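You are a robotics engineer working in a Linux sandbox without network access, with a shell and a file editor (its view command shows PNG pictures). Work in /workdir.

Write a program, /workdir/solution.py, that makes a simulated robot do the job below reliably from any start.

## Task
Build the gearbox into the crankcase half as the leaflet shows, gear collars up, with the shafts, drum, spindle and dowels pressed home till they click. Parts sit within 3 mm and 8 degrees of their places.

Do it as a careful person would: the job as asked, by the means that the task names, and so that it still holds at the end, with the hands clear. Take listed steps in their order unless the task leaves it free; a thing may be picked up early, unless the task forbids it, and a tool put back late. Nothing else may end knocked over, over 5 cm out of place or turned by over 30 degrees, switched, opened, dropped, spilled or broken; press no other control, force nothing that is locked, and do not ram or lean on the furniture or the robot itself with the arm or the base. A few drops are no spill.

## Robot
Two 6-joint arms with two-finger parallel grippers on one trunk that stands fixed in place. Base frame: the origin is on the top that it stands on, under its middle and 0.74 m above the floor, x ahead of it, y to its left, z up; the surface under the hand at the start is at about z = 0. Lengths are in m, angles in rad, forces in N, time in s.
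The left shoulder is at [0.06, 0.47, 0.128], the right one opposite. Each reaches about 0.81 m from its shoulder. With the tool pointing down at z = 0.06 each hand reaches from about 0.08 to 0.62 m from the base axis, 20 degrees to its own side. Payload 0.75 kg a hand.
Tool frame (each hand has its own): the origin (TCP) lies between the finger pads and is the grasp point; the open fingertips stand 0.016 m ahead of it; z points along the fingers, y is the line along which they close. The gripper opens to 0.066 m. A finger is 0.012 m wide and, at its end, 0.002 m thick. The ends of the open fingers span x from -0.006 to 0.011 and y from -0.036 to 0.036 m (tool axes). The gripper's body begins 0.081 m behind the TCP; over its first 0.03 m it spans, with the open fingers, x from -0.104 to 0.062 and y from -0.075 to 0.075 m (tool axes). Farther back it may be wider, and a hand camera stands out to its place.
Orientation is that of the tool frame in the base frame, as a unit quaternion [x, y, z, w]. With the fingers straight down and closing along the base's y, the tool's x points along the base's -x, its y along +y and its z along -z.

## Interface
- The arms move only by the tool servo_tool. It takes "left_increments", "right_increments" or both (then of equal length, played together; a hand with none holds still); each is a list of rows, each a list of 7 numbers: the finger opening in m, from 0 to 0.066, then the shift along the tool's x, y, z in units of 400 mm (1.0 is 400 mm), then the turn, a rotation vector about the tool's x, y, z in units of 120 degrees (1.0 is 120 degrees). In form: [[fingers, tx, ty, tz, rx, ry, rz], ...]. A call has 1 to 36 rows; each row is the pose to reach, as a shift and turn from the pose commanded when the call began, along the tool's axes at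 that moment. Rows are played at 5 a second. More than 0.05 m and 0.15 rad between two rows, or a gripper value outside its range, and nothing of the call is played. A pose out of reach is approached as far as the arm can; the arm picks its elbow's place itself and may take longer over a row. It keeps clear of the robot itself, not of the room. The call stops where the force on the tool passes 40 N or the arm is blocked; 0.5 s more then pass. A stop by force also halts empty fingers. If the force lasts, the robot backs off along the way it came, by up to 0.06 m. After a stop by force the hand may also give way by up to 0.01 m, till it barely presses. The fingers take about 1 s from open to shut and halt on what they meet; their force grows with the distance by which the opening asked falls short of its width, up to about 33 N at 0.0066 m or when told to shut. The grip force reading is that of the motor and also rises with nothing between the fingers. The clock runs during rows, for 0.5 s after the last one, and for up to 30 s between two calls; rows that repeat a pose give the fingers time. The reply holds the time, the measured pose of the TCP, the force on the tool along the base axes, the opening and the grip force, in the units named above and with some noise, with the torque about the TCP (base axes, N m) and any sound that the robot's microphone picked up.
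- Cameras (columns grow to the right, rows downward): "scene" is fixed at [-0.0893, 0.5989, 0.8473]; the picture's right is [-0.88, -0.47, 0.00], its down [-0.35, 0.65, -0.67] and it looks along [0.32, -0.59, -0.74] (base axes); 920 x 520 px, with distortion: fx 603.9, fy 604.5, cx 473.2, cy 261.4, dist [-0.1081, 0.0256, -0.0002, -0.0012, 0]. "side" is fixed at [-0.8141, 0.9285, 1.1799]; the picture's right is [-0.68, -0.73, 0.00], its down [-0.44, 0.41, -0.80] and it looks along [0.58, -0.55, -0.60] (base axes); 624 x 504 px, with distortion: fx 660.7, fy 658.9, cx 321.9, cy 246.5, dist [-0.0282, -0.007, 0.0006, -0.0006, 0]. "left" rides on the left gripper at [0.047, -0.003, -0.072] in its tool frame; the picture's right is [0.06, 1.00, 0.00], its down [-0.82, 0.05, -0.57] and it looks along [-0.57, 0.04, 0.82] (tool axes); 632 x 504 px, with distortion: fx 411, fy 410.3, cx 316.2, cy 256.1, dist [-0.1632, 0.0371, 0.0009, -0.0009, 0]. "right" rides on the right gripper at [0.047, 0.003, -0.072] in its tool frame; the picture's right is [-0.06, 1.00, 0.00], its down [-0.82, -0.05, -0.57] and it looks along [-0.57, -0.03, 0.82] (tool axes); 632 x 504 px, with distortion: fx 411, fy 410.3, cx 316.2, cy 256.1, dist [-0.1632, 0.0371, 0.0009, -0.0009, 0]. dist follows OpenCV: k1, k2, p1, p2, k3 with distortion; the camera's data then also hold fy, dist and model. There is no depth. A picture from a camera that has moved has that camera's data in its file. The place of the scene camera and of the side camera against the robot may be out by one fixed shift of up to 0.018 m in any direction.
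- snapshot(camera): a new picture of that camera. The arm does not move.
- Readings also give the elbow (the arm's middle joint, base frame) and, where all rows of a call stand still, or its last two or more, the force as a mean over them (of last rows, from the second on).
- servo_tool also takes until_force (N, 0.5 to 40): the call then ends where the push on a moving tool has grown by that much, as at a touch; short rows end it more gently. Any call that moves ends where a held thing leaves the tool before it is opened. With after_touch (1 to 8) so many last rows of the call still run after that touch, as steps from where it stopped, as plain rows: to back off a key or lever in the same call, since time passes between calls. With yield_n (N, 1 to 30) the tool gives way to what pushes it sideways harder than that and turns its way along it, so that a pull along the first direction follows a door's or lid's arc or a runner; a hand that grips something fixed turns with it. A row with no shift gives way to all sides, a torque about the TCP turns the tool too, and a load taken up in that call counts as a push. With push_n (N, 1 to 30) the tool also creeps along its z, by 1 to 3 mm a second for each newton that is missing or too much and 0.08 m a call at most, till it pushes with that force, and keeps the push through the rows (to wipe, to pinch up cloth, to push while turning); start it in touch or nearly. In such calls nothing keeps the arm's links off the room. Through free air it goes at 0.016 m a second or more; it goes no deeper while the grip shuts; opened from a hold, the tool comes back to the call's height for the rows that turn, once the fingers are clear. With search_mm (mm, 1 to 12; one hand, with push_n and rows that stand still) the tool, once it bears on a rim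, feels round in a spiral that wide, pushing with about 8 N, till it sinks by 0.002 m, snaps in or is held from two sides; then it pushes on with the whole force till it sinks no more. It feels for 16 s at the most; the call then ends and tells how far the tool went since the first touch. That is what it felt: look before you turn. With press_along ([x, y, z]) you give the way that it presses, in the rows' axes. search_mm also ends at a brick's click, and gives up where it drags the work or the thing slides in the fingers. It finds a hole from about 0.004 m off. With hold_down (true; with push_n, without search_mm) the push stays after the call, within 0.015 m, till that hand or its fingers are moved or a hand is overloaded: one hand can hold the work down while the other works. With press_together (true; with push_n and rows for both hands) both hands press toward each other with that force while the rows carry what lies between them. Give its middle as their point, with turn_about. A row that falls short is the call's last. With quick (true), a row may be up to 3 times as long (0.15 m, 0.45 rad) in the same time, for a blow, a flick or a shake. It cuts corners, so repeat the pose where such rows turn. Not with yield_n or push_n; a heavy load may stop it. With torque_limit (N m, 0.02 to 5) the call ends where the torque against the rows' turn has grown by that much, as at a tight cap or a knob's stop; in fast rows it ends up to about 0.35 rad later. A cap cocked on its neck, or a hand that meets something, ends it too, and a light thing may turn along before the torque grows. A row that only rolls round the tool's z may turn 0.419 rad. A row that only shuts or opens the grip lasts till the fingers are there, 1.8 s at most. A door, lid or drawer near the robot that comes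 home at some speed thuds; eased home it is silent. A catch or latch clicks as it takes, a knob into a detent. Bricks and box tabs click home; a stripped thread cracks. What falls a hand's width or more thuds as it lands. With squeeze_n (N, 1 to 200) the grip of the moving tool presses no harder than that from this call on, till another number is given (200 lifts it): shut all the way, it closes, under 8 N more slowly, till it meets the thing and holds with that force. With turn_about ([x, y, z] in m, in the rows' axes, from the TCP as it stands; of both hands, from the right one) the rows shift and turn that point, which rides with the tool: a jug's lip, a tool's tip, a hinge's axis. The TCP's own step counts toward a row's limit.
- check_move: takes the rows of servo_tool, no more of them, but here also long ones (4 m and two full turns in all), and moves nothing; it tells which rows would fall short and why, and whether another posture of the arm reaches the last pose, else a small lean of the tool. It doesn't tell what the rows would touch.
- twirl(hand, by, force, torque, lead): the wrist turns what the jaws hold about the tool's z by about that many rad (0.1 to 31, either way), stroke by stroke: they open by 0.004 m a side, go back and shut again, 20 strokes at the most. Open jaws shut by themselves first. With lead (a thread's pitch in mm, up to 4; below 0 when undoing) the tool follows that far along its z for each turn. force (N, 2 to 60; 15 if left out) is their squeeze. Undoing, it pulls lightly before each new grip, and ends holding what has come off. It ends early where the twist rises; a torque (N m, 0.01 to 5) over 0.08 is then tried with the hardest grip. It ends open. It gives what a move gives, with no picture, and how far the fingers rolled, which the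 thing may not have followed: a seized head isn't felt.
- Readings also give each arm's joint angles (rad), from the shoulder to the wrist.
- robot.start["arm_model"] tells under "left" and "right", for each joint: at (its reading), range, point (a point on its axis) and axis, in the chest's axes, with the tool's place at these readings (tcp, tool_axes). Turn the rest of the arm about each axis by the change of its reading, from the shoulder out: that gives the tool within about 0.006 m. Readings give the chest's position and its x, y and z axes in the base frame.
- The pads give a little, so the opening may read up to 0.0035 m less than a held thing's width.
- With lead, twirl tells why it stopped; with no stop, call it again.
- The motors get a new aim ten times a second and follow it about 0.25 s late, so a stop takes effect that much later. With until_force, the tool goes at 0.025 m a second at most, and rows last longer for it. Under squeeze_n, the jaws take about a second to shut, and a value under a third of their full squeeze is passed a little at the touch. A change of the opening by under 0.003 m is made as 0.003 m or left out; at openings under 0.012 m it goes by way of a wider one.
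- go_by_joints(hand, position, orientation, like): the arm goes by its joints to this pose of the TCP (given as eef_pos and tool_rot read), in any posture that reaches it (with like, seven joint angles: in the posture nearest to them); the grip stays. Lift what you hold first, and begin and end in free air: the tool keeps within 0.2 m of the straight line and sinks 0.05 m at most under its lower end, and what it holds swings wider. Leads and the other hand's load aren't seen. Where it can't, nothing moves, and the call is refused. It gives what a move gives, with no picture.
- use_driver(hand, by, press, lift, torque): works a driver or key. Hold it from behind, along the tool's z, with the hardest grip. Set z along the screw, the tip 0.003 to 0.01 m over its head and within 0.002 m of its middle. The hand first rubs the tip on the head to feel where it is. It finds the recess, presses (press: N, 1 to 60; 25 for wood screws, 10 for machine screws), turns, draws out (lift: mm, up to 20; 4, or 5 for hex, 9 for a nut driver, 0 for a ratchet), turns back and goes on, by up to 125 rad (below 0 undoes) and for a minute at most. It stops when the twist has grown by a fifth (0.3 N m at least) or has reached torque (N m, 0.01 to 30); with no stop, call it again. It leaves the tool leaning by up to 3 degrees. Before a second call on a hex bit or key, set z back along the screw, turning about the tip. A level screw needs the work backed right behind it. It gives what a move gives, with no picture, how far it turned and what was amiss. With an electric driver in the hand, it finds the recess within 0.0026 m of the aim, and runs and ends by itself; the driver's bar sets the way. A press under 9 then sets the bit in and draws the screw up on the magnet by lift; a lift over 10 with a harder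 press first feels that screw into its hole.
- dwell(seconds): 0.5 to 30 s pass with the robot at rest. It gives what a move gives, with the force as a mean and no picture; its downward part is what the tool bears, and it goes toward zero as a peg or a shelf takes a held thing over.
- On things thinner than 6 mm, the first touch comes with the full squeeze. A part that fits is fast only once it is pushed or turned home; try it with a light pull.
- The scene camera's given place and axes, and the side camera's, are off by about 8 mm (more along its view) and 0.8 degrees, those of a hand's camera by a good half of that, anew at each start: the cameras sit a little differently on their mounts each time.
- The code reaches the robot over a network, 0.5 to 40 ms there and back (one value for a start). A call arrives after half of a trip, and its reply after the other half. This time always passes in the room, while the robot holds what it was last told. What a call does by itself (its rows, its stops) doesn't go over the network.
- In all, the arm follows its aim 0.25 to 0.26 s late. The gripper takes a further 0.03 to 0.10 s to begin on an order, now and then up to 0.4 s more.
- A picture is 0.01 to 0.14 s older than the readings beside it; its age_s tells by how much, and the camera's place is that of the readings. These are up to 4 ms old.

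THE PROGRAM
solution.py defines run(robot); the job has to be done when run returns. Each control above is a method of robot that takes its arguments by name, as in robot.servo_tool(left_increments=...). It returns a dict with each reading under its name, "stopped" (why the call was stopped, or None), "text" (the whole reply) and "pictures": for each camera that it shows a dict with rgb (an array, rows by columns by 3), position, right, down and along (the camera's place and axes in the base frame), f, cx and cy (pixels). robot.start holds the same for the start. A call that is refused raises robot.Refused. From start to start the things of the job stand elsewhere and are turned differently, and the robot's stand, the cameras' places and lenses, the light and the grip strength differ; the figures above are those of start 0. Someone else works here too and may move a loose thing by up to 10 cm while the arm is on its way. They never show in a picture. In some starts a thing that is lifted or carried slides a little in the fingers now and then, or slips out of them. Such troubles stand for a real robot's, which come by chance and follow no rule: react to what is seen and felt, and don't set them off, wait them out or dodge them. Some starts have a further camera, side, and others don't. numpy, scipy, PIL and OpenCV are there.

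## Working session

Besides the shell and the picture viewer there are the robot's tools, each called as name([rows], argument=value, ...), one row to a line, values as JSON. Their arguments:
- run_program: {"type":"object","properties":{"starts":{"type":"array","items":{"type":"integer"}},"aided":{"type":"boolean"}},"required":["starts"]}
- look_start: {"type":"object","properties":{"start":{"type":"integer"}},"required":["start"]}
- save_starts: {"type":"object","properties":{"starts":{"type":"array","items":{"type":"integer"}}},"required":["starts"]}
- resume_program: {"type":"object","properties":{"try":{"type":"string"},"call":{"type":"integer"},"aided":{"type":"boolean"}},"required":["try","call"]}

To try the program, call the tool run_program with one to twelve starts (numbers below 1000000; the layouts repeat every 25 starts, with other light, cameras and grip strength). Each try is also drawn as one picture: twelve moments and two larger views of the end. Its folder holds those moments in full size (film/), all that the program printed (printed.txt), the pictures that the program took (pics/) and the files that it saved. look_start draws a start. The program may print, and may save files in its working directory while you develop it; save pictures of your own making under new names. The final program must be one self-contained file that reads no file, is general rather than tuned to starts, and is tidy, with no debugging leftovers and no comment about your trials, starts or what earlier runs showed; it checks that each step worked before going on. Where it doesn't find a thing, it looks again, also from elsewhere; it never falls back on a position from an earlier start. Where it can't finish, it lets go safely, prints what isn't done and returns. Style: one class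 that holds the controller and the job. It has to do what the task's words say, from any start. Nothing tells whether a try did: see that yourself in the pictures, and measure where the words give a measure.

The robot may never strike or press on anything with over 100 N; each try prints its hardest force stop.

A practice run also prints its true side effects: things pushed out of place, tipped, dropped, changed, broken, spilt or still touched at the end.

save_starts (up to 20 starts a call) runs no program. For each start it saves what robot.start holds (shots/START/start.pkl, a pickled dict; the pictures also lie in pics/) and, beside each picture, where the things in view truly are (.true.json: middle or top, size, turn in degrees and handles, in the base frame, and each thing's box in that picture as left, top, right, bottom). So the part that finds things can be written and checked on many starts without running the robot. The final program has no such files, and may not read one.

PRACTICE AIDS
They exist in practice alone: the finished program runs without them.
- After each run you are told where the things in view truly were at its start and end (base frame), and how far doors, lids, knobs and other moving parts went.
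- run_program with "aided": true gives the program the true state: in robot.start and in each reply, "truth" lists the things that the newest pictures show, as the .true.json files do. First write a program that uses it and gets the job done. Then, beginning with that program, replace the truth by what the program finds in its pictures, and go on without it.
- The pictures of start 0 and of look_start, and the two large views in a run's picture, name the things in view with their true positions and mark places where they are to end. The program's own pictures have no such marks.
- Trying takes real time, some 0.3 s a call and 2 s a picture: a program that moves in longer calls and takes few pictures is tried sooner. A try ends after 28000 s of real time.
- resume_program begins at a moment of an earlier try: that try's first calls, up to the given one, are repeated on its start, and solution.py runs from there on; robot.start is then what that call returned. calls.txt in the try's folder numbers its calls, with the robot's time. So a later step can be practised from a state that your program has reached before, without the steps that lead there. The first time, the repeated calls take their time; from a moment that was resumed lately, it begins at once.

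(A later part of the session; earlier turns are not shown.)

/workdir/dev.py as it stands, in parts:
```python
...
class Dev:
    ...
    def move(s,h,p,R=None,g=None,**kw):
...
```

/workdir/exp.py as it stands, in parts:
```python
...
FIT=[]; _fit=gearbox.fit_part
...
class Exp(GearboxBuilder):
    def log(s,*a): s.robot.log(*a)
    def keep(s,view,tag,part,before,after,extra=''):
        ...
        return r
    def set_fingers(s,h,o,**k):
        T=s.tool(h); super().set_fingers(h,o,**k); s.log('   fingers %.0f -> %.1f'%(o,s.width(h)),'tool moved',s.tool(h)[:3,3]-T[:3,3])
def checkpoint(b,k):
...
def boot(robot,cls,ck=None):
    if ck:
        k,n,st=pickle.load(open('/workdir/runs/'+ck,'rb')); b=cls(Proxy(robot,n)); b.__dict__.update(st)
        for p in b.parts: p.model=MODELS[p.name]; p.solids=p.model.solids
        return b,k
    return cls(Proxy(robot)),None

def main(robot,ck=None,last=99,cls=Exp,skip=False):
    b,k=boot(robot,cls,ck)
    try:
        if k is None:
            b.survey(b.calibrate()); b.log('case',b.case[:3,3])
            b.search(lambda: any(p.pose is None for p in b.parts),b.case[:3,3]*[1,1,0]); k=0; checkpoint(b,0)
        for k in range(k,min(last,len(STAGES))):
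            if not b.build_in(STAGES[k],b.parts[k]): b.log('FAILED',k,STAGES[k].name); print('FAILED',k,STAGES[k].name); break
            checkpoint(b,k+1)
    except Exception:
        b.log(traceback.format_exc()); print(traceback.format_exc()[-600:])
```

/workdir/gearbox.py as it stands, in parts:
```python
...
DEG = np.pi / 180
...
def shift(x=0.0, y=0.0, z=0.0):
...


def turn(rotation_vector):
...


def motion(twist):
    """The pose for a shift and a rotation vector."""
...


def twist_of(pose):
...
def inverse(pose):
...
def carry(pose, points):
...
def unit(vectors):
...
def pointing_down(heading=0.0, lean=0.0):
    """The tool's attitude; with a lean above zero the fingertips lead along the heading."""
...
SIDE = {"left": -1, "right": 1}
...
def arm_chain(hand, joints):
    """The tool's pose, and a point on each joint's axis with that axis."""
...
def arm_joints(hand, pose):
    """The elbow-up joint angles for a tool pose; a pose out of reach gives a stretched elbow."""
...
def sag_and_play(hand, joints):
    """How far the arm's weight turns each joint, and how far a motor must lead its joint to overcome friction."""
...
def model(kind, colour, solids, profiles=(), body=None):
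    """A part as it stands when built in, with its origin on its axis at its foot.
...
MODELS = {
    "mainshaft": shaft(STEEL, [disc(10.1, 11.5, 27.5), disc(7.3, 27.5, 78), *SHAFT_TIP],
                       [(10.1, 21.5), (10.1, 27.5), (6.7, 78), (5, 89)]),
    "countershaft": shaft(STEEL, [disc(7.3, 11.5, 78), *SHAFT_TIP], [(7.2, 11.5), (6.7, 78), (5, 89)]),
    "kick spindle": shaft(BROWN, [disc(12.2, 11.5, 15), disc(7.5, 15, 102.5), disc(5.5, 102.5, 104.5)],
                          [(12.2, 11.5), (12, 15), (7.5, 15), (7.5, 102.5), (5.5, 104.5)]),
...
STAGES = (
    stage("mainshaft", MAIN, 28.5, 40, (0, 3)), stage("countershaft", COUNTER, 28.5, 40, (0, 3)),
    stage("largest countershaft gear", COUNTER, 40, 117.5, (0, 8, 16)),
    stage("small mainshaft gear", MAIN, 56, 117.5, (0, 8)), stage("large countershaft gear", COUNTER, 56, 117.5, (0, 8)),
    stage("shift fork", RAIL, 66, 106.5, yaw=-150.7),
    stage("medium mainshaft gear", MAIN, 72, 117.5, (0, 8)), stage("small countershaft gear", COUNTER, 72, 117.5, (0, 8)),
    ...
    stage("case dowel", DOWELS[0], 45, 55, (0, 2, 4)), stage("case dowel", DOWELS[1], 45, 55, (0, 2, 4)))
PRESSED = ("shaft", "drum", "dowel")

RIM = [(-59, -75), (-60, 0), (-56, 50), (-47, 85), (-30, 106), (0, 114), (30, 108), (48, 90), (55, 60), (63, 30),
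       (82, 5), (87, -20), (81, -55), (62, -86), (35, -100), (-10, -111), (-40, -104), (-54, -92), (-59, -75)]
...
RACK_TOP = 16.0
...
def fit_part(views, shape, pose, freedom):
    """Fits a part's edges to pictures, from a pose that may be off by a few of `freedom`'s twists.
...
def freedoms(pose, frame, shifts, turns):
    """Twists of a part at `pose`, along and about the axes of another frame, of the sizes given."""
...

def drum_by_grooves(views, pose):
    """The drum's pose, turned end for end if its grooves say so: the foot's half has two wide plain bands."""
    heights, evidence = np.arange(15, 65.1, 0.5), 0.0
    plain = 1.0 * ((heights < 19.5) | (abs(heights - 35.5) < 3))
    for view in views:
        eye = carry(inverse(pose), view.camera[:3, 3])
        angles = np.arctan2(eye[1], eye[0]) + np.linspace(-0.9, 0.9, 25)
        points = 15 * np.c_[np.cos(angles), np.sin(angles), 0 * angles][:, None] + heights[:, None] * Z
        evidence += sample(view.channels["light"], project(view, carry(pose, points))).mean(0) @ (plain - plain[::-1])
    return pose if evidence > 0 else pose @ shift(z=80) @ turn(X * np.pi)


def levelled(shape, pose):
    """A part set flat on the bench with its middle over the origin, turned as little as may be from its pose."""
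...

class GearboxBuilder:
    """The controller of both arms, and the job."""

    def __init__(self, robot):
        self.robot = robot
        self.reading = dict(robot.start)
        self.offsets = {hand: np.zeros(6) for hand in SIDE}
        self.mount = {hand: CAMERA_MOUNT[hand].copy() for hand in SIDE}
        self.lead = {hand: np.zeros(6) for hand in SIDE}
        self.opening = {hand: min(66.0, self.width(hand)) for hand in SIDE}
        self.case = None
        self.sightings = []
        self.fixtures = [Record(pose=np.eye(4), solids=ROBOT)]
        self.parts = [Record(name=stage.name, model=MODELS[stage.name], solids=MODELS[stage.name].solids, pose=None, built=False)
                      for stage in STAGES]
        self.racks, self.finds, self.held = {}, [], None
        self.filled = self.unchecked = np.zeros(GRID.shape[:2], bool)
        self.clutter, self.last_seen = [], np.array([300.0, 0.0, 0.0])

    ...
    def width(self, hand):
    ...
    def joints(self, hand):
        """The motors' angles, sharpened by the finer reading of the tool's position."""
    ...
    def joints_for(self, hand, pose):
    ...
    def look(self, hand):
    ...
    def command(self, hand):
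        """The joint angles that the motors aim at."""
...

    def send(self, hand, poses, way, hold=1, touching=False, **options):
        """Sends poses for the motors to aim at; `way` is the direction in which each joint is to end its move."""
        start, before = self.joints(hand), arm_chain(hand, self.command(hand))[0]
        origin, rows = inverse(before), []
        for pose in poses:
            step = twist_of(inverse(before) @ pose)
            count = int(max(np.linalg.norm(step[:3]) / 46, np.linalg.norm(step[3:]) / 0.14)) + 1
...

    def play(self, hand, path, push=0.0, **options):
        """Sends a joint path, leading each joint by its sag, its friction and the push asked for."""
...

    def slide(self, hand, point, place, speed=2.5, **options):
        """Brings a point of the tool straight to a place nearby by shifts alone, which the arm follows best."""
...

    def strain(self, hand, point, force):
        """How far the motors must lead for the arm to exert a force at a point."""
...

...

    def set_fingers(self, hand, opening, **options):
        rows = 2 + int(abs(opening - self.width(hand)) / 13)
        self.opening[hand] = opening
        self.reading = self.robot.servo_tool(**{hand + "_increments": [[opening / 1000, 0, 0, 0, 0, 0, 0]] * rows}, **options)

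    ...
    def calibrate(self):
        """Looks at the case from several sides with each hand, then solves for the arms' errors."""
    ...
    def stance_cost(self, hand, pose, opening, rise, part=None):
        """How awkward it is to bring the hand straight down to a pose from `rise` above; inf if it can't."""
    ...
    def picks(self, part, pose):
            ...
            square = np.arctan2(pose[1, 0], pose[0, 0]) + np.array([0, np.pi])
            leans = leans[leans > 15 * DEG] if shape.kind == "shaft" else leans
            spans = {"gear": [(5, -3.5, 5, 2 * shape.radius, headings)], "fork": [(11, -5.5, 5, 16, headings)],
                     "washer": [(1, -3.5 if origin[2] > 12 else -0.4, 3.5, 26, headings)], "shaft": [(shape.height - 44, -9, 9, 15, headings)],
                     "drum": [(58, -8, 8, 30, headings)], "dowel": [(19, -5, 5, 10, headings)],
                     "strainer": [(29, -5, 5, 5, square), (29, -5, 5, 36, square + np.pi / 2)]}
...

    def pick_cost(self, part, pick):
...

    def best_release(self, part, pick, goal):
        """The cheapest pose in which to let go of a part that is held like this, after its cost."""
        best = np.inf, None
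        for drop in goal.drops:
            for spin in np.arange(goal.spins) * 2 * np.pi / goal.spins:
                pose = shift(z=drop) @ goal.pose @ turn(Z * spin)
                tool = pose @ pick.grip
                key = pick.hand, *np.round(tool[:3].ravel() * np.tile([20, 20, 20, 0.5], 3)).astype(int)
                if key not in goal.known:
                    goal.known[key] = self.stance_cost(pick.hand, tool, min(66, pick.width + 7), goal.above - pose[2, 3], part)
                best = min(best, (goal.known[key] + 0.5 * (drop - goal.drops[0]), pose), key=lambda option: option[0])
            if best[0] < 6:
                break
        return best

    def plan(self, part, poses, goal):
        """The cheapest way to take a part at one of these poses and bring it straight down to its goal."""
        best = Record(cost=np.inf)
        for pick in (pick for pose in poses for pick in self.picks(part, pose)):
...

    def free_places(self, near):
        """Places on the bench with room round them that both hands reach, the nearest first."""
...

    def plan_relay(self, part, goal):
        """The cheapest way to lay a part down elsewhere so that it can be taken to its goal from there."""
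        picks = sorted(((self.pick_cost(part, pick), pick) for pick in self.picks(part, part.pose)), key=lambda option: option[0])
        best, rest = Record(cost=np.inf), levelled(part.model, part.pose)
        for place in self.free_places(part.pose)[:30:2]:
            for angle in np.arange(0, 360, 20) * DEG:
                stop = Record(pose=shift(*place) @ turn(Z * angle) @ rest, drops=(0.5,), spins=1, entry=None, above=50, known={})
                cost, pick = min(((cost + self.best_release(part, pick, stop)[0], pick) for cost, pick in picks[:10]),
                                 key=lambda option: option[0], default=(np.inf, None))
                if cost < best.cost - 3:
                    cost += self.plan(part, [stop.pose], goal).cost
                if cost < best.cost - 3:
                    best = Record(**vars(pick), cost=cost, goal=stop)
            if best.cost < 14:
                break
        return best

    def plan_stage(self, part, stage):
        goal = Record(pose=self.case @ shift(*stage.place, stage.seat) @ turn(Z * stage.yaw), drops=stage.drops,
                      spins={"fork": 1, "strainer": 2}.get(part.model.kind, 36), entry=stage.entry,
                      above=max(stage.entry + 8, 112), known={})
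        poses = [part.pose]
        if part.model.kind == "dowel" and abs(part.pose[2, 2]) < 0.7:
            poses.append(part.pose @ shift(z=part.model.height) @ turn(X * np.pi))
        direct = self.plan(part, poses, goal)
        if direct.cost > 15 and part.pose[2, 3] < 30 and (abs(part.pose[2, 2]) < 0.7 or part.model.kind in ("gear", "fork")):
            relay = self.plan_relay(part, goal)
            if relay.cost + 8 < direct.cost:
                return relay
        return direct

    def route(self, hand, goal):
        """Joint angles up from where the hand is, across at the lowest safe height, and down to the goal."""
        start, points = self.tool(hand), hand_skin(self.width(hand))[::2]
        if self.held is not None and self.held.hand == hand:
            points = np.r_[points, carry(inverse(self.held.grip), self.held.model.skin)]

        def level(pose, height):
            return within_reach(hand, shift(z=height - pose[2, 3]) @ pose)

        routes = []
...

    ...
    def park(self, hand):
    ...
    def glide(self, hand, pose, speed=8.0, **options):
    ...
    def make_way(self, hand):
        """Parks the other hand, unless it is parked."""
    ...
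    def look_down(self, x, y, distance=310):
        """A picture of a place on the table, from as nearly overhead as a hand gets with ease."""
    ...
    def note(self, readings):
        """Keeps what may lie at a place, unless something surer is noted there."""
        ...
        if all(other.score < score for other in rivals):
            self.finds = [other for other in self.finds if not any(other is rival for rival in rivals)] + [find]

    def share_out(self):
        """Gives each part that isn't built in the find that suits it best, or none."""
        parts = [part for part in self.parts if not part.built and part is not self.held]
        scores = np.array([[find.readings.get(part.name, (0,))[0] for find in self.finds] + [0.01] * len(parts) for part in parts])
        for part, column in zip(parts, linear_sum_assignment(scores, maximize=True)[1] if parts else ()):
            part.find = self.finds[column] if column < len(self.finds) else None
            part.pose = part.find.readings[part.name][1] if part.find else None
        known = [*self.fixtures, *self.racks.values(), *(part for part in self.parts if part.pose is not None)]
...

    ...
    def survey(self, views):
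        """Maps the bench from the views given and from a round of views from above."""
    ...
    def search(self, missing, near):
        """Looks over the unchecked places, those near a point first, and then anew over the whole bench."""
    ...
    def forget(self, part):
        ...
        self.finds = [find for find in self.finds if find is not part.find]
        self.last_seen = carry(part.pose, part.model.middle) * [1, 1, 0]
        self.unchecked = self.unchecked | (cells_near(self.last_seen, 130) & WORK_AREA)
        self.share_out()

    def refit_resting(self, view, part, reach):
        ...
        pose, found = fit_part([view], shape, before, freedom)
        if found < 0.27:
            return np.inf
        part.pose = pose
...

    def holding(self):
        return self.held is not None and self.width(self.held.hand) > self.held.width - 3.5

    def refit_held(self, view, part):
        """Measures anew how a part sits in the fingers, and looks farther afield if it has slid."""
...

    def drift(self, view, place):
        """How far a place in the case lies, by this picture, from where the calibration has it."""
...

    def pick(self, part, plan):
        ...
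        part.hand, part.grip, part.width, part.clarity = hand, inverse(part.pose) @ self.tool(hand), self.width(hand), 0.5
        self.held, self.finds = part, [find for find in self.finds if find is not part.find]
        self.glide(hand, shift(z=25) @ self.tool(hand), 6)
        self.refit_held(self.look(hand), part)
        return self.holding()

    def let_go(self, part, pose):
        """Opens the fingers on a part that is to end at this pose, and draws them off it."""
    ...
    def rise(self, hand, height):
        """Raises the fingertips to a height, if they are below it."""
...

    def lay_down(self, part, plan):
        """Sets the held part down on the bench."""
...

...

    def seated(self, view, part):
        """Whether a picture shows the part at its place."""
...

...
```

```bash
cd /workdir; cat runs/031_start7/log.txt
```

```text
[3 3s] pose 60 0 [ 0.92  0.6   0.75 -0.    1.78 -0.13]
[15 7s] raw 2 2 mean [-0.02  0.06 -2.42] sd [0.4  0.45 1.46]
[15 7s] [[ 1.04 -0.4   0.1   0.   -0.31 -0.4  -0.09 -0.02  0.03 -0.2 ]
 [ 1.23  0.2   0.1   0.   -0.41 -0.3   0.01 -0.13  0.33 -0.4 ]
 [-6.6  -1.9  -2.2  -2.   -1.4  -2.4  -2.7  -1.4  -1.3  -2.3 ]]
[27 13s] raw 2 5 mean [-0.02 -0.18 -1.91] sd [0.34 0.52 0.84]
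[27 13s] [[-0.05 -0.6   0.6  -0.14  0.51 -0.1   0.   -0.2  -0.31  0.11]
 [-0.36 -0.7   0.7  -0.91  0.11  0.11 -0.5  -0.09 -0.71  0.52]
 [-2.7  -0.4  -2.8  -2.   -2.4  -1.7  -2.3  -0.8  -2.9  -1.1 ]]
[39 17s] raw 5 2 mean [-0.06 -0.17 -4.93] sd [0.28 0.36 0.8 ]
[39 17s] [[ 0.49 -0.3  -0.01 -0.49 -0.1  -0.18 -0.33  0.    0.02  0.3 ]
 [ 0.38 -0.59 -0.42 -0.29 -0.3  -0.07 -0.82  0.01  0.23  0.19]
 [-4.8  -4.9  -5.   -5.5  -5.7  -3.3  -5.9  -4.7  -3.8  -5.7 ]]
[51 24s] raw 5 6 mean [-0.07 -0.24 -5.1 ] sd [0.39 0.53 1.08]
[51 24s] [[ 0.38 -0.4   0.3   0.11 -0.71  0.01  0.   -0.51  0.5  -0.39]
 [ 0.27 -1.11  0.51  0.01 -0.91 -0.5   0.   -0.61  0.4  -0.48]
 [-6.8  -3.7  -5.2  -4.1  -6.5  -3.7  -6.2  -4.8  -4.5  -5.5 ]]
[75 33s] up
[75 33s] [[-1.17 -0.54 -0.83 -0.75 -0.85 -0.97 -0.13 -0.75 -0.88 -0.89 -0.03 -1.1 ]
 [-1.27 -0.74 -0.42 -0.95 -0.95 -1.08 -0.42 -0.65 -0.86 -1.07 -0.19 -1.29]
 [-2.1  -2.9  -1.9  -2.1  -1.4  -2.6  -2.5  -1.7  -2.7  -3.2  -0.69 -1.9 ]]
[75 33s] down
[75 33s] [[0.77 0.52 0.35 1.07 0.75 0.54 0.41 0.84 0.83 0.41 0.69 0.62]
 [1.52 0.35 0.99 1.2  1.18 0.77 0.74 0.9  0.88 0.66 0.63 0.97]
 [2.11 2.11 3.21 2.91 1.41 2.51 1.11 3.11 1.41 1.91 0.11 2.01]]
[83 36s] still
[83 36s] [[-0.   -0.11 -0.   -0.   -0.   -0.11 -0.   -0.  ]
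 [-0.01 -0.11 -0.   -0.11 -0.   -0.01 -0.   -0.  ]
 [-0.2  -0.1  -0.1  -0.1  -0.1  -0.1  -0.1  -0.1 ]]
[85 37s] pose 30 55 [ 1.1   0.1   1.83 -1.    0.57  1.28]
[97 41s] raw 2 2 mean [-0.07 -0.09 -1.95] sd [0.19 0.39 0.81]
[97 41s] [[ 0.3   0.01 -0.21  0.01 -0.41  0.1  -0.1  -0.2   0.   -0.2 ]
 [ 0.2   0.09 -0.61  0.32 -0.62  0.13 -0.72  0.32 -0.22  0.22]
 [-1.9  -1.7  -3.33 -0.67 -3.31 -1.28 -2.11 -1.39 -1.51 -2.3 ]]
[109 48s] raw 2 5 mean [-0.06  0.07 -2.03] sd [0.22 0.46 0.35]
[109 48s] [[-0.01 -0.1  -0.1  -0.3   0.3  -0.2   0.1  -0.51  0.1   0.11]
 [ 0.52 -0.32  0.52 -0.19  0.4  -0.61  0.52 -0.69  0.4   0.2 ]
 [-2.6  -1.5  -1.89 -2.21 -1.79 -1.9  -1.79 -2.61 -1.79 -2.2 ]]
[121 52s] raw 5 2 mean [-0.06  0.01 -4.93] sd [0.26 0.48 0.58]
[121 52s] [[ 0.01 -0.32  0.11 -0.5   0.09 -0.38  0.2  -0.22  0.12  0.31]
 [ 0.31  0.53 -0.   -0.8   0.12 -0.82 -0.01  0.75  0.09 -0.03]
 [-3.97 -4.8  -5.39 -6.01 -4.59 -4.49 -4.9  -5.7  -4.68 -4.71]]
[133 58s] raw 5 6 mean [-0.11  0.03 -4.93] sd [0.22 0.4  0.74]
[133 58s] [[-0.2  -0.   -0.5   0.21 -0.3  -0.    0.21 -0.3  -0.23  0.01]
 [-0.38  0.4   0.11 -0.22 -0.2   0.41 -0.11 -0.09  0.85 -0.51]
 [-5.39 -4.8  -4.89 -5.   -4.61 -6.4  -3.89 -5.8  -3.9  -4.59]]
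[157 66s] up
[157 66s] [[ 0.27 -1.36 -0.5   0.28  0.24 -0.61  0.15 -1.45 -0.81 -0.32  0.66 -1.11]
 [-1.26 -1.59 -1.84  0.81  0.26 -1.66 -0.48 -0.46 -1.38 -0.86 -0.18 -0.74]
 [-6.79 -0.89 -3.05 -1.   -1.02 -3.75 -1.88 -3.57 -2.7  -3.29 -1.94 -4.66]]
[157 66s] down
[157 66s] [[ 1.14  0.02  0.33  1.19 -0.03  0.52  0.97  0.36  1.21  0.69  0.49  0.58]
 [ 0.09  1.67  1.21  1.9  -1.23 -0.26  0.72  1.46  2.03  1.56 -0.04  1.47]
 [ 1.55  5.55  1.45  4.16  0.84  1.19  3.31  3.2   5.61  5.76  1.86  2.81]]
[165 69s] still
[165 69s] [[-0.    0.1  -0.1  -0.    0.1  -0.    0.1   0.1 ]
 [-0.1  -0.11 -0.1  -0.1  -0.11 -0.   -0.21 -0.11]
 [-0.2  -0.31 -0.1  -0.21 -0.21 -0.1  -0.41 -0.1 ]]
```

```bash
cd /workdir
python - <<'E'
import re
s=open('gearbox.py').read()
def rep(a,b,n=1):
    global s
    assert s.count(a)>=1,a
    s=s.replace(a,b) if n==0 else s.replace(a,b,n)
def between(a,b,new):
    global s
    i=s.index(a); j=s.index(b,i) if b else len(s)
    s=s[:i]+new+s[j:]

rep('''solids=MODELS[stage.name].solids, pose=None, built=False)
                      for stage in STAGES]''','''solids=MODELS[stage.name].solids,
                             pose=None, find=None, built=False, ends_known=False) for stage in STAGES]''')

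between('    def send(self','    def play(self','''    def send(self, hand, poses, way, hold=1, touching=False):
        """Sends poses for the motors to aim at; `way` is the direction in which each joint is to end its move."""
        start, aims = self.joints(hand), [arm_chain(hand, self.command(hand))[0]]
        for pose in poses:
            step = twist_of(inverse(aims[-1]) @ pose)
            count = int(max(np.linalg.norm(step[:3]) / 46, np.linalg.norm(step[3:]) / 0.14)) + 1
            aims += [aims[-1] @ motion(share * step) for share in np.arange(1, count + 1) / count]
        for first in range(0, len(aims) - 1, 33):
            twists = [twist_of(inverse(aims[first]) @ aim) for aim in aims[first + 1:first + 34]]
            rows = [[self.opening[hand] / 1000, *(twist[:3] / 400).tolist(), *(twist[3:] / (120 * DEG)).tolist()] for twist in twists]
            self.reading = self.robot.servo_tool(**{hand + "_increments": rows + rows[-1:] * hold})
            if self.reading["stopped"]:
                break
        end = self.joints(hand)
        sag, play = sag_and_play(hand, end)
        lead = (arm_joints(hand, aims[-1]) - end + sag + np.pi) % (2 * np.pi) - np.pi
        if self.reading["stopped"]:
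            lead = np.zeros(6)
        elif not touching:
            lead = np.where((abs(end - start) > 2e-3) & (way != 0), way * play, np.clip(lead, -play, play))
        self.lead[hand] = lead
        if self.held and self.width(self.held.hand) < max(self.held.width - 5.5, 1.5):
            raise InterruptedError(f"the {self.held.name} has slipped")
        return self.reading["stopped"]

''')

rep('''    def strain(self''','''    def lower(self, hand, point, bottom):
        """Lowers a point of the tool gently toward a height, until it is held up; gives the height reached.

        The aim only moves straight down, which keeps each joint on its side of its play and the tool on its line.
        """
        aim = height = carry(self.tool(hand), point)[2]
        while aim > bottom + 0.1 and height - aim < 3.8:
            depth = min(aim - bottom, 6.5 - max(height - aim, 0))
            below = self.joints_for(hand, shift(z=-depth) @ self.tool(hand))
            step = (arm_chain(hand, below)[0] - arm_chain(hand, self.joints(hand))[0])[:3, 3]
            start = arm_chain(hand, self.command(hand))[0]
            stopped = self.send(hand, [shift(*share * step) @ start for share in (1 / 3, 2 / 3, 1)], np.zeros(6), touching=True)
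            aim, height = aim - depth, carry(self.tool(hand), point)[2]
            if stopped:
                break
        return height

    def strain(self''')

rep('''    def set_fingers(self, hand, opening, **options):''','''    def line_up(self, hand, point, place):
        """Comes down steadily until a point of the tool stands a few millimetres straight above a place."""
        for _ in range(9):
            miss = carry(self.tool(hand), point) - place
            if miss[2] < 1.8 or miss[2] < 7 and np.hypot(miss[0], miss[1]) < 0.45:
                break
            self.slide(hand, point, place + Z * min(miss[2] - 1.2, 0.5 * miss[2] + 2.5), 5)

    def set_fingers(self, hand, opening):''')
rep("[[opening / 1000, 0, 0, 0, 0, 0, 0]] * rows}, **options)","[[opening / 1000, 0, 0, 0, 0, 0, 0]] * rows})")

rep('''"drum": [(58, -8, 8, 30, headings)], "dowel": [(19, -5, 5, 10, headings)],''','''"drum": [(58, -8, 8, 30, headings)], "dowel": [(12 + 8 * axis[2], -5, 4, 10, headings)],''')
rep('''            leans = leans[leans > 15 * DEG] if shape.kind == "shaft" else leans
''','''            leans = leans[leans > 15 * DEG] if shape.kind == "shaft" else leans
            leans = np.array([-60, -52, -45, 45, 52, 60, 68]) * DEG if axis[2] < 0 else leans
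''')

between('    def best_release(self','    def plan(self','''    def best_release(self, part, pick, goal):
        """The cheapest pose in which to let go of a part that is held like this, after its cost."""
        best = np.inf, None
        sight = unit((pick.grip @ self.mount[pick.hand])[:3, 3])
        blindness = 0.0 if goal.entry is None else 10 * max(0.0, 0.6 - sight[2])
        for drop in goal.drops:
            for spin in np.arange(goal.spins) * 2 * np.pi / goal.spins:
                pose = shift(z=drop) @ goal.pose @ turn(Z * spin)
                tool = pose @ pick.grip
                key = pick.hand, *np.round(tool[:3].ravel() * np.tile([20, 20, 20, 0.5], 3)).astype(int)
                if key not in goal.known:
                    goal.known[key] = self.stance_cost(pick.hand, tool, min(66, pick.width + 7), goal.above - pose[2, 3], part)
                best = min(best, (goal.known[key] + 0.5 * (drop - goal.drops[0]), pose), key=lambda option: option[0])
            if best[0] < 6:
                break
        return best[0] + blindness, best[1]

''')

between('    def plan_relay(self','    def route(self','''    def plan_relay(self, part, goal):
        """The cheapest way to lay a part down elsewhere so that it can be taken to its goal from there.

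        A part that stands on its head is turned on its side on the way.
        """
        picks = sorted(((self.pick_cost(part, pick), pick) for pick in self.picks(part, part.pose)), key=lambda option: option[0])
        groups = {}
        for cost, pick in picks:
            tool = pick.pose @ pick.grip
            tip = unit(np.cross(tool[:3, 2], -Z)) * 90 * DEG * (part.pose[2, 2] < -0.7)
            group = groups.setdefault((pick.hand, round(pick.grip[2, 0], 1)) if tip.any() else None, [])
            if cost < np.inf and len(group) < (1 if tip.any() else 10):
                group.append((cost, pick, levelled(part.model, turn(tip) @ pick.pose)))
        best = Record(cost=np.inf)
        for place in self.free_places(part.pose)[:30:2]:
            for angle, group in product(np.arange(0, 360, 20) * DEG, groups.values()):
                options = []
                for cost, pick, rest in group:
                    stop = Record(pose=shift(*place) @ turn(Z * angle) @ rest, drops=(0.5,), spins=1, entry=None, above=50, known={})
                    options.append(Record(**vars(pick), cost=cost + self.best_release(part, pick, stop)[0], goal=stop))
                option = min(options, key=lambda option: option.cost, default=best)
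                if option.cost < best.cost - 3:
                    option.cost += self.plan(part, self.either_end(part, option.goal.pose), goal).cost
                if option.cost < best.cost - 3:
                    best = option
            if best.cost < 16:
                break
        return best

    def either_end(self, part, pose):
        """The poses that a part may have, given that a dowel's two ends look alike."""
        if part.model.kind == "dowel" and not part.ends_known:
            return [pose, end_for_end(part.model, pose)]
        return [pose]

    def plan_stage(self, part, stage):
        goal = Record(pose=self.case @ shift(*stage.place, stage.seat) @ turn(Z * stage.yaw), drops=stage.drops,
                      spins={"fork": 1, "strainer": 2}.get(part.model.kind, 36), entry=stage.entry,
                      above=max(stage.entry + 8, 112), known={})
        if part.pose[2, 2] < -0.7:
            return self.plan_relay(part, goal)
        direct = self.plan(part, self.either_end(part, part.pose), goal)
        if direct.cost > 15 and part.pose[2, 3] < 30 and (part.pose[2, 2] < 0.7 or part.model.kind in ("gear", "fork")):
            relay = self.plan_relay(part, goal)
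            if relay.cost + 8 < direct.cost:
                return relay
        return direct

''')
rep('''def drum_by_grooves(''','''def end_for_end(shape, pose):
    return pose @ shift(z=shape.height) @ turn(X * np.pi)


def drum_by_grooves(''')
rep("else pose @ shift(z=80) @ turn(X * np.pi)",'else end_for_end(MODELS["shift drum"], pose)')

rep('''            self.finds = [other for other in self.finds if not any(other is rival for rival in rivals)] + [find]
''','''            self.finds = [other for other in self.finds if not any(other is rival for rival in rivals)] + [find]
        return find

    def remember(self, part, pose):
        """Notes where a part is known to be."""
        self.finds = [find for find in self.finds if find is not part.find]
        part.find, part.built = self.note({part.name: (3.0, pose)}), False
        self.share_out()
''')
rep('''        scores = np.array([[find.readings.get(part.name, (0,))[0] for find in self.finds] + [0.01] * len(parts) for part in parts])''',
'''        scores = np.array([[find.readings.get(part.name, (0,))[0] + 0.001 * (find is part.find) for find in self.finds]
                           + [0.01] * len(parts) for part in parts])''')
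rep('''        self.last_seen = carry(part.pose, part.model.middle) * [1, 1, 0]
''','''        self.last_seen = carry(part.pose, part.model.middle) * [1, 1, 0]
        part.built = part.ends_known = False
''')
rep('''        if found < 0.27:
            return np.inf''','''        if found < 0.25:
            return np.inf''')
between('    def holding(self','    def refit_held','')
rep('''        self.held, self.finds = part, [find for find in self.finds if find is not part.find]
        self.glide(hand, shift(z=25) @ self.tool(hand), 6)
        self.refit_held(self.look(hand), part)
        return self.holding()
''','''        self.held, self.finds = part, [find for find in self.finds if find is not part.find]
        self.glide(hand, shift(z=25) @ self.tool(hand), 6)
        self.refit_held(self.look(hand), part)
        return True
''')

between('    def lay_down(self',None,'''    def lay_down(self, part, pose):
        """Sets the held part down where it rests at this pose."""
        hand, middle = part.hand, part.model.middle
        self.travel(hand, shift(z=25) @ pose @ part.grip)
        self.refit_held(self.look(hand), part)
        self.glide(hand, shift(z=14) @ pose @ part.grip, 5)
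        point, place = carry(inverse(part.grip), middle), carry(pose, middle)
        self.line_up(hand, point, place + Z * max(0.0, RACK_TOP - pose[2, 3]) * (part.model.kind == "shaft"))
        self.lower(hand, point, place[2] - 0.5)
        self.let_go(part, pose)
        self.rise(hand, pose[2, 3] + part.model.height + 30)
        self.remember(part, pose)

    def insert(self, part, goal):
        """Brings the held part over its place and feels it in; gives the pose that it is to end in, or None."""
        hand, (_, release) = part.hand, self.best_release(part, part, goal)
        if release is None:
            return None
        mouth, misses = shift(z=goal.entry - release[2, 3]) @ release, []
        self.travel(hand, shift(z=35) @ mouth @ part.grip)
        self.refit_held(self.look(hand), part)
        for _ in range(14):
            self.glide(hand, shift(z=15) @ mouth @ part.grip, 5)
            view = self.look(hand)
            self.refit_held(view, part)
            foot, place = inverse(part.grip)[:3, 3], mouth[:3, 3] + self.drift(view, mouth[:3, 3])
            self.line_up(hand, foot, place + likeliest_offset(misses, unit(place - view.camera[:3, 3])))
            depth = place[2] - self.lower(hand, foot, place[2] + release[2, 3] - goal.entry - 1)
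            if depth > min(LEAST_DEPTH[part.model.kind], goal.entry - release[2, 3] - 2):
                part.drop = goal.entry - depth - goal.pose[2, 3]
                return shift(z=goal.pose[2, 3] - release[2, 3]) @ release
            misses.append(carry(self.tool(hand), foot) - place)
            self.glide(hand, shift(z=depth + 22) @ self.tool(hand), 6)
        return None

    def bear_down(self, hand, point):
        """Presses down with a point of the tool, harder and harder, until there is a click; tells whether there was."""
        start, clicked = self.tool(hand), False
        for force in (7, 14, 20, 25, 30):
            travel = carry(self.tool(hand), point) - carry(start, point)
            if (clicked or self.reading["stopped"] or self.reading[hand + "_wrist_force"][2] > 31
                    or np.hypot(travel[0], travel[1]) > 4 or travel[2] < -10):
                break
            rest = self.joints_for(hand, shift(z=travel[2]) @ start)
            self.play(hand, [rest] * 2, hold=2, touching=True, push=self.strain(hand, carry(start, point), -Z * force))
            clicked = "heard: snap" in self.reading["text"]
        self.play(hand, [self.joints(hand)], touching=True)
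        return clicked

    def press_home(self, part):
        """Presses on a part's top with the shut fingertips until it clicks; tells whether it did."""
        top, tip = carry(part.pose, Z * (part.model.height + 2)), np.array([2.5, 0, 16])
        stances = [(hand, shift(*top) @ pointing_down(heading * DEG, lean * DEG) @ shift(*-tip))
                   for lean in (0, 8, -8, 15, -15, 25) for heading in range(0, 360, 15) for hand in SIDE]
        hand, stance = min(stances, key=lambda option: self.stance_cost(*option, 0, 30, part) + 2 * (option[0] != part.hand))
        self.make_way(hand)
        self.opening[hand] = 0
        for _ in range(2):
            self.travel(hand, shift(z=20) @ stance)
            aim = top + self.drift(self.look(hand), top)
            self.line_up(hand, tip, aim + Z * 3)
            self.lower(hand, tip, aim[2] - 2)
            clicked = self.bear_down(hand, tip)
            bore = carry(self.tool(hand), tip) - aim
            self.rise(hand, top[2] + 30)
            if clicked or np.hypot(bore[0], bore[1]) < 2.5 and abs(bore[2]) < 3:
                break
        self.rise(hand, 145)
        return clicked

    def find_on_post(self, view, part):
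        """Where a picture shows a part, at its place or hung up above it; None if it doesn't."""
        seat, fits = shift(*self.drift(view, part.pose[:3, 3])) @ part.pose, []
        for height in np.arange(0, part.drop + 5, 3):
            pose = shift(z=height) @ seat
            fits.append(fit_part([view], part.model, pose, freedoms(pose, pose, (0.3, 0.3, 0.8), (0.5 + height / 3,) * 2 + (3,))))
            if fits[0][1] > 0.4:
                break
        pose, found = max(fits[0], *((pose, found - 0.08) for pose, found in fits), key=lambda fit: fit[1])
        return part.pose @ inverse(seat) @ pose if found > 0.22 else None

    # ------------------------------------------------------------ the job

    def deliver(self, part, goal):
        """Brings the held part to its goal in the case; tells whether it is home."""
        hand, origin, pressed = part.hand, part.pose, part.model.kind in PRESSED
        seat = self.insert(part, goal)
        if seat is None:
            self.lay_down(part, origin)
            return False
        clicked = part.model.kind in ("shaft", "drum") and part.drop < 4 and self.bear_down(hand, inverse(part.grip)[:3, 3])
        self.let_go(part, seat)
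        seen = seat if clicked else self.find_on_post(self.look(hand), part)
        self.rise(hand, 145)
        if seen is None:
            view = self.look_down(*seat[:2, 3], 260)
            seen = view and self.find_on_post(view, part)
        if pressed and not clicked and seen is not None:
            clicked = self.press_home(part)
        if clicked or not pressed and seen is not None and seen[2, 3] < seat[2, 3] + 2.5:
            part.built = True
        elif seen is None:
            self.forget(part)
        else:
            part.ends_known = True
            self.remember(part, end_for_end(part.model, seat) if part.model.kind == "dowel" else seen)
        return part.built

    def recover(self):
        """Frees the hand from which a part has slipped, and notes where to look for the part."""
        part, self.held = self.held, None
        hand, tool = part.hand, self.tool(part.hand)
        part.pose = tool @ inverse(part.grip)
        if self.width(hand) > 1.5:
            self.held, part.width = part, 0.0
            drop = shift(*self.free_places(tool)[0]) @ shift(*-part.pose[:3, 3]) @ tool
            self.travel(hand, shift(z=40) @ drop)
            self.lower(hand, Z * 16, 3)
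            self.let_go(part, self.tool(hand) @ inverse(part.grip))
        self.rise(hand, 145)
        self.forget(part)

    def build_in(self, stage, part):
        """Does one stage of the leaflet; tells whether it is done."""
        for _ in range(12):
            if not self.search(lambda: part.pose is None, self.last_seen):
                break
            plan = self.plan_stage(part, stage)
            try:
                if plan.cost == np.inf:
                    self.forget(part)
                elif self.pick(part, plan):
                    if plan.goal.entry is None:
                        self.lay_down(part, plan.goal.pose)
                    elif self.deliver(part, plan.goal):
                        return True
            except InterruptedError:
                self.recover()
        return False

    def run(self):
        try:
            self.survey(self.calibrate())
            self.search(lambda: any(part.pose is None for part in self.parts), self.case[:3, 3] * [1, 1, 0])
            for stage, part in zip(STAGES, self.parts):
                if not self.build_in(stage, part):
                    break
        except self.robot.Refused as refusal:
            print("Stopped:", refusal)
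            if self.held:
                self.recover()
        for hand in SIDE:
            self.park(hand)
        missing = [part.name for part in self.parts if not part.built]
        print("Not built in: " + ", ".join(missing) if missing else "The gearbox is built.")


def run(robot):
    GearboxBuilder(robot).run()
''')
rep('''PRESSED = ("shaft", "drum", "dowel")
''','''PRESSED = ("shaft", "drum", "dowel")
LEAST_DEPTH = {"shaft": 5, "drum": 5, "dowel": 3, "gear": 9, "washer": 7, "fork": 20, "strainer": 5}
''')
rep('''class GearboxBuilder:''','''def likeliest_offset(misses, sight):
    """Where an opening most likely lies from its estimate, after touches that missed it.

    The estimate is least sure along the camera's line of sight.
    """
    steps = np.arange(-4, 4.1, 0.25)
    offsets = np.stack(np.meshgrid(steps, steps, [0.0], indexing="ij"), -1)[:, :, 0]
    spread = 0.7 ** 2 * np.eye(2) + 1.2 ** 2 * np.outer(sight[:2], sight[:2])
    belief = (1 + (offsets[..., :2] @ np.linalg.inv(spread) * offsets[..., :2]).sum(-1) / 5) ** -3.5
    for miss in misses:
        belief *= 1 - 0.8 * np.exp(-((offsets - miss)[..., :2] ** 2).sum(-1) / (2 * 0.65 ** 2))
    belief = cv2.GaussianBlur(belief, (0, 0), 2)
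    return offsets[np.unravel_index(belief.argmax(), belief.shape)]


class GearboxBuilder:''')
open('gearbox.py','w').write(s)

e=open('exp.py').read()
i=e.index('    def seated('); j=e.index('    def drift(')
e=e[:i]+'''    def find_on_post(s,v,p):
        r=super().find_on_post(v,p); s.keep(v,'seat',p,*FIT[-1][:2],'drop %.1f -> '%p.drop+('NOT SEEN' if r is None else 'up %.1f'%(r[2,3]-p.pose[2,3]))); return r
    def line_up(s,h,pt,place):
        s.trail=[]; super().line_up(h,pt,place); s.aim=place; s.log('   line_up',len(s.trail),'->',carry(s.tool(h),pt)-place); s.trail=None
    def lower(s,h,pt,bottom):
        n=s.robot.n; r=super().lower(h,pt,bottom); s.log('   lower',s.robot.n-n,'to %.1f'%bottom,'got %.1f'%r,carry(s.tool(h),pt)-s.aim,'F',np.round(s.reading[h+'_wrist_force'])); return r
    def recover(s):
        s.log('SLIPPED',s.held.name,'width',s.width(s.held.hand),'at',s.tool(s.held.hand)[:3,3]); super().recover()
    def forget(s,p):
        s.log('FORGET',p.name); super().forget(p)
    def build_in(s,stage,part):
        k=[p is part for p in s.parts].index(True); checkpoint(s,k); r=super().build_in(stage,part); s.log('STAGE',k,stage.name,'done' if r else 'FAILED'); return r
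'''+e[j:]
e=e.replace("def set_fingers(s,h,o,**k):","def set_fingers(s,h,o):").replace("super().set_fingers(h,o,**k)","super().set_fingers(h,o)")
i=e.index('def main(')
e=e[:i]+'''def main(robot,ck=None,stages=None,cls=Exp):
    b,k=boot(robot,cls,ck)
    try:
        if k is None and stages is None: return b.run()
        if k is None:
            b.survey(b.calibrate()); b.log('case',b.case[:3,3])
            b.search(lambda: any(p.pose is None for p in b.parts),b.case[:3,3]*[1,1,0])
        for k in stages or range(k,len(STAGES)):
            if not b.build_in(STAGES[k],b.parts[k]): print('FAILED',k,STAGES[k].name); break
    except Exception:
        b.log(traceback.format_exc()); print(traceback.format_exc()[-600:])
'''
e=e.replace('''for p in b.parts: p.model=MODELS[p.name]; p.solids=p.model.solids''','''for p in b.parts: p.model=MODELS[p.name]; p.solids=p.model.solids''')
open('exp.py','w').write(e)
E
cat > solution.py <<'E'
import sys; sys.path.insert(0,'/workdir')
from exp import *
def run(robot): main(robot,stages=(16,17,18))
E
python -c "import exp"
```

```text
(no output)
```

run_program(starts=[7,0,13,15])

```text
start 7: the program ran to its end; ended at 1291 s after 857 calls; force stops 0; side effects: none; picture: runs/032_start7/film.png
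truly, at the start (base frame, m): largest countershaft gear middle [0.228, -0.274, 0.008], turned -101.0 degrees; large countershaft gear middle [0.328, -0.31, 0.008], turned -46.0 degrees; small countershaft gear middle [0.211, -0.154, 0.008], turned -91.0 degrees; smallest countershaft gear middle [0.349, -0.214, 0.007], turned 118.0 degrees; small mainshaft gear middle [0.349, 0.237, 0.008], turned 74.0 degrees; medium mainshaft gear middle [0.595, 0.254, 0.008], turned 15.0 degrees; large mainshaft gear middle [0.262, 0.139, 0.007], turned -82.0 degrees; kick pinion middle [0.319, 0.343, 0.005], turned -36.0 degrees; shift fork middle [0.075, 0.166, 0.008], turned 20.0 degrees; shift fork middle [0.516, -0.056, 0.008], turned 15.0 degrees; thrust washer middle [0.47, -0.249, 0.025], turned -59.0 degrees; thrust washer middle [0.498, -0.297, 0.025], turned -59.0 degrees; oil strainer middle [0.463, -0.328, 0.033], turned -59.0 degrees; mainshaft middle [0.468, 0.335, 0.051], turned -100.0 degrees; countershaft middle [0.46, 0.286, 0.051], turned -100.0 degrees; shift drum middle [0.285, 0.26, 0.015], turned 55.0 degrees
truly, at the end (base frame, m): largest countershaft gear middle [0.228, -0.274, 0.008], turned -101.0 degrees; large countershaft gear middle [0.328, -0.31, 0.008], turned -46.0 degrees; small countershaft gear middle [0.211, -0.154, 0.008], turned -91.0 degrees; smallest countershaft gear middle [0.349, -0.214, 0.007], turned 118.0 degrees; small mainshaft gear middle [0.349, 0.237, 0.008], turned 74.0 degrees; medium mainshaft gear middle [0.595, 0.254, 0.008], turned 15.0 degrees; large mainshaft gear middle [0.262, 0.139, 0.007], turned -82.0 degrees; kick pinion middle [0.319, 0.343, 0.005], turned -36.0 degrees; shift fork middle [0.075, 0.166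, 0.008], turned 20.0 degrees; shift fork middle [0.516, -0.056, 0.008], turned 15.0 degrees; thrust washer middle [0.468, -0.251, 0.025], turned -60.0 degrees; thrust washer middle [0.496, -0.299, 0.025], turned -60.0 degrees; mainshaft middle [0.468, 0.335, 0.051], turned -100.0 degrees; countershaft middle [0.46, 0.286, 0.051], turned -100.0 degrees; shift drum middle [0.285, 0.26, 0.015], turned 55.0 degrees; kick spindle middle [0.441, 0.177, 0.058], turned -100.0 degrees
FAILED 17 case dowel

start 0: the program ran to its end; ended at 145 s after 66 calls; force stops 0; side effects: none; picture: runs/032_start0/film.png
truly, at the start (base frame, m): largest countershaft gear middle [0.065, -0.274, 0.008], turned -161.0 degrees; large countershaft gear middle [0.313, -0.366, 0.008], turned 164.0 degrees; small countershaft gear middle [0.149, -0.137, 0.008], turned 111.0 degrees; smallest countershaft gear middle [0.452, -0.411, 0.007], turned 64.0 degrees; small mainshaft gear middle [0.173, 0.156, 0.008], turned -2.0 degrees; medium mainshaft gear middle [0.284, 0.321, 0.008], turned -166.0 degrees; large mainshaft gear middle [0.105, 0.243, 0.007], turned -82.0 degrees; kick pinion middle [0.291, 0.155, 0.005], turned -154.0 degrees; shift fork middle [0.528, 0.308, 0.008], turned -20.0 degrees; shift fork middle [0.17, -0.042, 0.008], turned -30.0 degrees; thrust washer middle [0.446, -0.265, 0.025], turned -87.0 degrees; thrust washer middle [0.449, -0.321, 0.025], turned -87.0 degrees; oil strainer middle [0.403, -0.331, 0.033], turned -87.0 degrees; mainshaft middle [0.476, 0.184, 0.051], turned -88.0 degrees; countershaft middle [0.478, 0.134, 0.051], turned -88.0 degrees; shift drum middle [0.235, 0.048, 0.021], turned -179.0 degrees
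truly, at the end (base frame, m): largest countershaft gear middle [0.065, -0.274, 0.008], turned -161.0 degrees; large countershaft gear middle [0.313, -0.366, 0.008], turned 164.0 degrees; small countershaft gear middle [0.149, -0.137, 0.008], turned 111.0 degrees; smallest countershaft gear middle [0.452, -0.411, 0.007], turned 64.0 degrees; small mainshaft gear middle [0.173, 0.156, 0.008], turned -2.0 degrees; medium mainshaft gear middle [0.284, 0.321, 0.008], turned -166.0 degrees; large mainshaft gear middle [0.105, 0.243, 0.007], turned -82.0 degrees; kick pinion middle [0.291, 0.155, 0.005], turned -154.0 degrees; shift fork middle [0.528, 0.308, 0.008], turned -20.0 degrees; shift fork middle [0.17, -0.042, 0.008], turned -30.0 degrees; thrust washer middle [0.446, -0.265, 0.025], turned -87.0 degrees; thrust washer middle [0.449, -0.321, 0.025], turned -87.0 degrees; oil strainer middle [0.403, -0.331, 0.033], turned -87.0 degrees; mainshaft middle [0.476, 0.184, 0.051], turned -88.0 degrees; countershaft middle [0.478, 0.134, 0.051], turned -88.0 degrees; shift drum middle [0.235, 0.048, 0.021], turned -179.0 degrees
^^^^
                             freedoms(way @ slot, way, (1.5, 1.5, 0), (0, 0, 0)))) for name, slot in rack.slots]
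                             ^^^^^^^^^^^^^^^^^^^^^^^^^^^^^^^^^^^^^^^^^^^^^^^^^^^^
  File "/workdir/exp.py", line 8, in _f
    r=_fit(*a,**k); FIT.append((a[2],*r)); del FIT[:-3]; return r
  File "/workdir/gearbox.py", line 437, in fit_part
    spacing = max(0.7, min(np.linalg.norm(view.camera[:3, 3] - pose[:3, 3]) for view in views) / 130)
                       ~~~^^^^^^^^^^^^^^^^^^^^^^^^^^^^^^^^^^^^^^^^^^^^^^^^^^^^^^^^^^^^^^^^^^^^
ValueError: min() iterable argument is empty

start 13: the program ran to its end; ended at 614 s after 420 calls; force stops 0; side effects: none; picture: runs/032_start13/film.png
truly, at the start (base frame, m): largest countershaft gear middle [0.185, -0.235, 0.008], turned 178.0 degrees; large countershaft gear middle [0.576, -0.459, 0.008], turned 39.0 degrees; small countershaft gear middle [0.306, -0.288, 0.008], turned 8.0 degrees; smallest countershaft gear middle [0.238, -0.162, 0.007], turned -180.0 degrees; small mainshaft gear middle [0.174, 0.038, 0.008], turned 168.0 degrees; medium mainshaft gear middle [0.382, 0.216, 0.008], turned 48.0 degrees; large mainshaft gear middle [0.315, 0.12, 0.007], turned -160.0 degrees; kick pinion middle [0.406, 0.106, 0.005], turned 107.0 degrees; shift fork middle [0.286, 0.239, 0.008], turned 172.0 degrees; shift fork middle [0.165, 0.162, 0.008], turned 104.0 degrees; thrust washer middle [0.502, -0.304, 0.025], turned -96.0 degrees; thrust washer middle [0.496, -0.36, 0.025], turned -96.0 degrees; oil strainer middle [0.45, -0.363, 0.033], turned -96.0 degrees; mainshaft middle [0.489, 0.273, 0.051], turned -85.0 degrees; countershaft middle [0.493, 0.223, 0.051], turned -85.0 degrees; shift drum middle [0.506, -0.058, 0.019], turned -42.0 degrees
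truly, at the end (base frame, m): largest countershaft gear middle [0.185, -0.235, 0.008], turned 178.0 degrees; large countershaft gear middle [0.576, -0.459, 0.008], turned 39.0 degrees; small countershaft gear middle [0.306, -0.288, 0.008], turned 8.0 degrees; smallest countershaft gear middle [0.238, -0.162, 0.007], turned -180.0 degrees; small mainshaft gear middle [0.174, 0.038, 0.008], turned 168.0 degrees; medium mainshaft gear middle [0.382, 0.216, 0.008], turned 48.0 degrees; large mainshaft gear middle [0.315, 0.12, 0.007], turned -160.0 degrees; kick pinion middle [0.406, 0.106, 0.005], turned 107.0 degrees; shift fork middle [0.286, 0.239, 0.008], turned 172.0 degrees; shift fork middle [0.165, 0.162, 0.008], turned 104.0 degrees; thrust washer middle [0.501, -0.305, 0.025], turned -97.0 degrees; thrust washer middle [0.494, -0.36, 0.025], turned -96.0 degrees; oil strainer middle [0.332, -0.078, 0.044], turned -89.0 degrees; mainshaft middle [0.489, 0.273, 0.051], turned -85.0 degrees; countershaft middle [0.493, 0.223, 0.051], turned -85.0 degrees; shift drum middle [0.506, -0.058, 0.019], turned -42.0 degrees

start 15: the program ran to its end; ended at 791 s after 355 calls; force stops 1, the hardest at 45 N; side effects: clutch rest right was pushed out of place; picture: runs/032_start15/film.png
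truly, at the start (base frame, m): largest countershaft gear middle [0.149, -0.251, 0.008], turned 114.0 degrees; large countershaft gear middle [0.407, -0.406, 0.008], turned 36.0 degrees; small countershaft gear middle [0.295, -0.431, 0.008], turned -76.0 degrees; smallest countershaft gear middle [0.323, -0.221, 0.007], turned 4.0 degrees; small mainshaft gear middle [0.525, 0.105, 0.008], turned 28.0 degrees; medium mainshaft gear middle [0.168, 0.013, 0.008], turned -69.0 degrees; large mainshaft gear middle [0.24, 0.305, 0.007], turned 129.0 degrees; kick pinion middle [0.688, 0.263, 0.005], turned -22.0 degrees; shift fork middle [0.404, 0.263, 0.008], turned -26.0 degrees; shift fork middle [0.618, 0.299, 0.008], turned -107.0 degrees; thrust washer middle [0.513, -0.246, 0.025], turned -112.0 degrees; thrust washer middle [0.492, -0.298, 0.025], turned -112.0 degrees; oil strainer middle [0.446, -0.288, 0.033], turned -112.0 degrees; mainshaft middle [0.477, 0.345, 0.051], turned -84.0 degrees; countershaft middle [0.482, 0.295, 0.051], turned -84.0 degrees; shift drum middle [0.317, 0.217, 0.015], turned -133.0 degrees
truly, at the end (base frame, m): largest countershaft gear middle [0.149, -0.251, 0.008], turned 114.0 degrees; large countershaft gear middle [0.407, -0.406, 0.008], turned 36.0 degrees; small countershaft gear middle [0.295, -0.431, 0.008], turned -76.0 degrees; smallest countershaft gear middle [0.323, -0.221, 0.007], turned 4.0 degrees; small mainshaft gear middle [0.525, 0.105, 0.008], turned 28.0 degrees; medium mainshaft gear middle [0.168, 0.013, 0.008], turned -69.0 degrees; large mainshaft gear middle [0.24, 0.305, 0.007], turned 129.0 degrees; kick pinion middle [0.688, 0.263, 0.005], turned -22.0 degrees; shift fork middle [0.404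, 0.263, 0.008], turned -26.0 degrees; shift fork middle [0.618, 0.299, 0.008], turned -107.0 degrees; thrust washer middle [0.511, -0.246, 0.025], turned -112.0 degrees; thrust washer middle [0.49, -0.298, 0.025], turned -112.0 degrees; oil strainer middle [0.332, 0.022, 0.044], turned -89.0 degrees; mainshaft middle [0.476, 0.347, 0.051], turned -81.0 degrees; countershaft middle [0.482, 0.292, 0.051], turned -84.0 degrees; shift drum middle [0.317, 0.217, 0.015], turned -133.0 degrees
FAILED 18 case dowel
```

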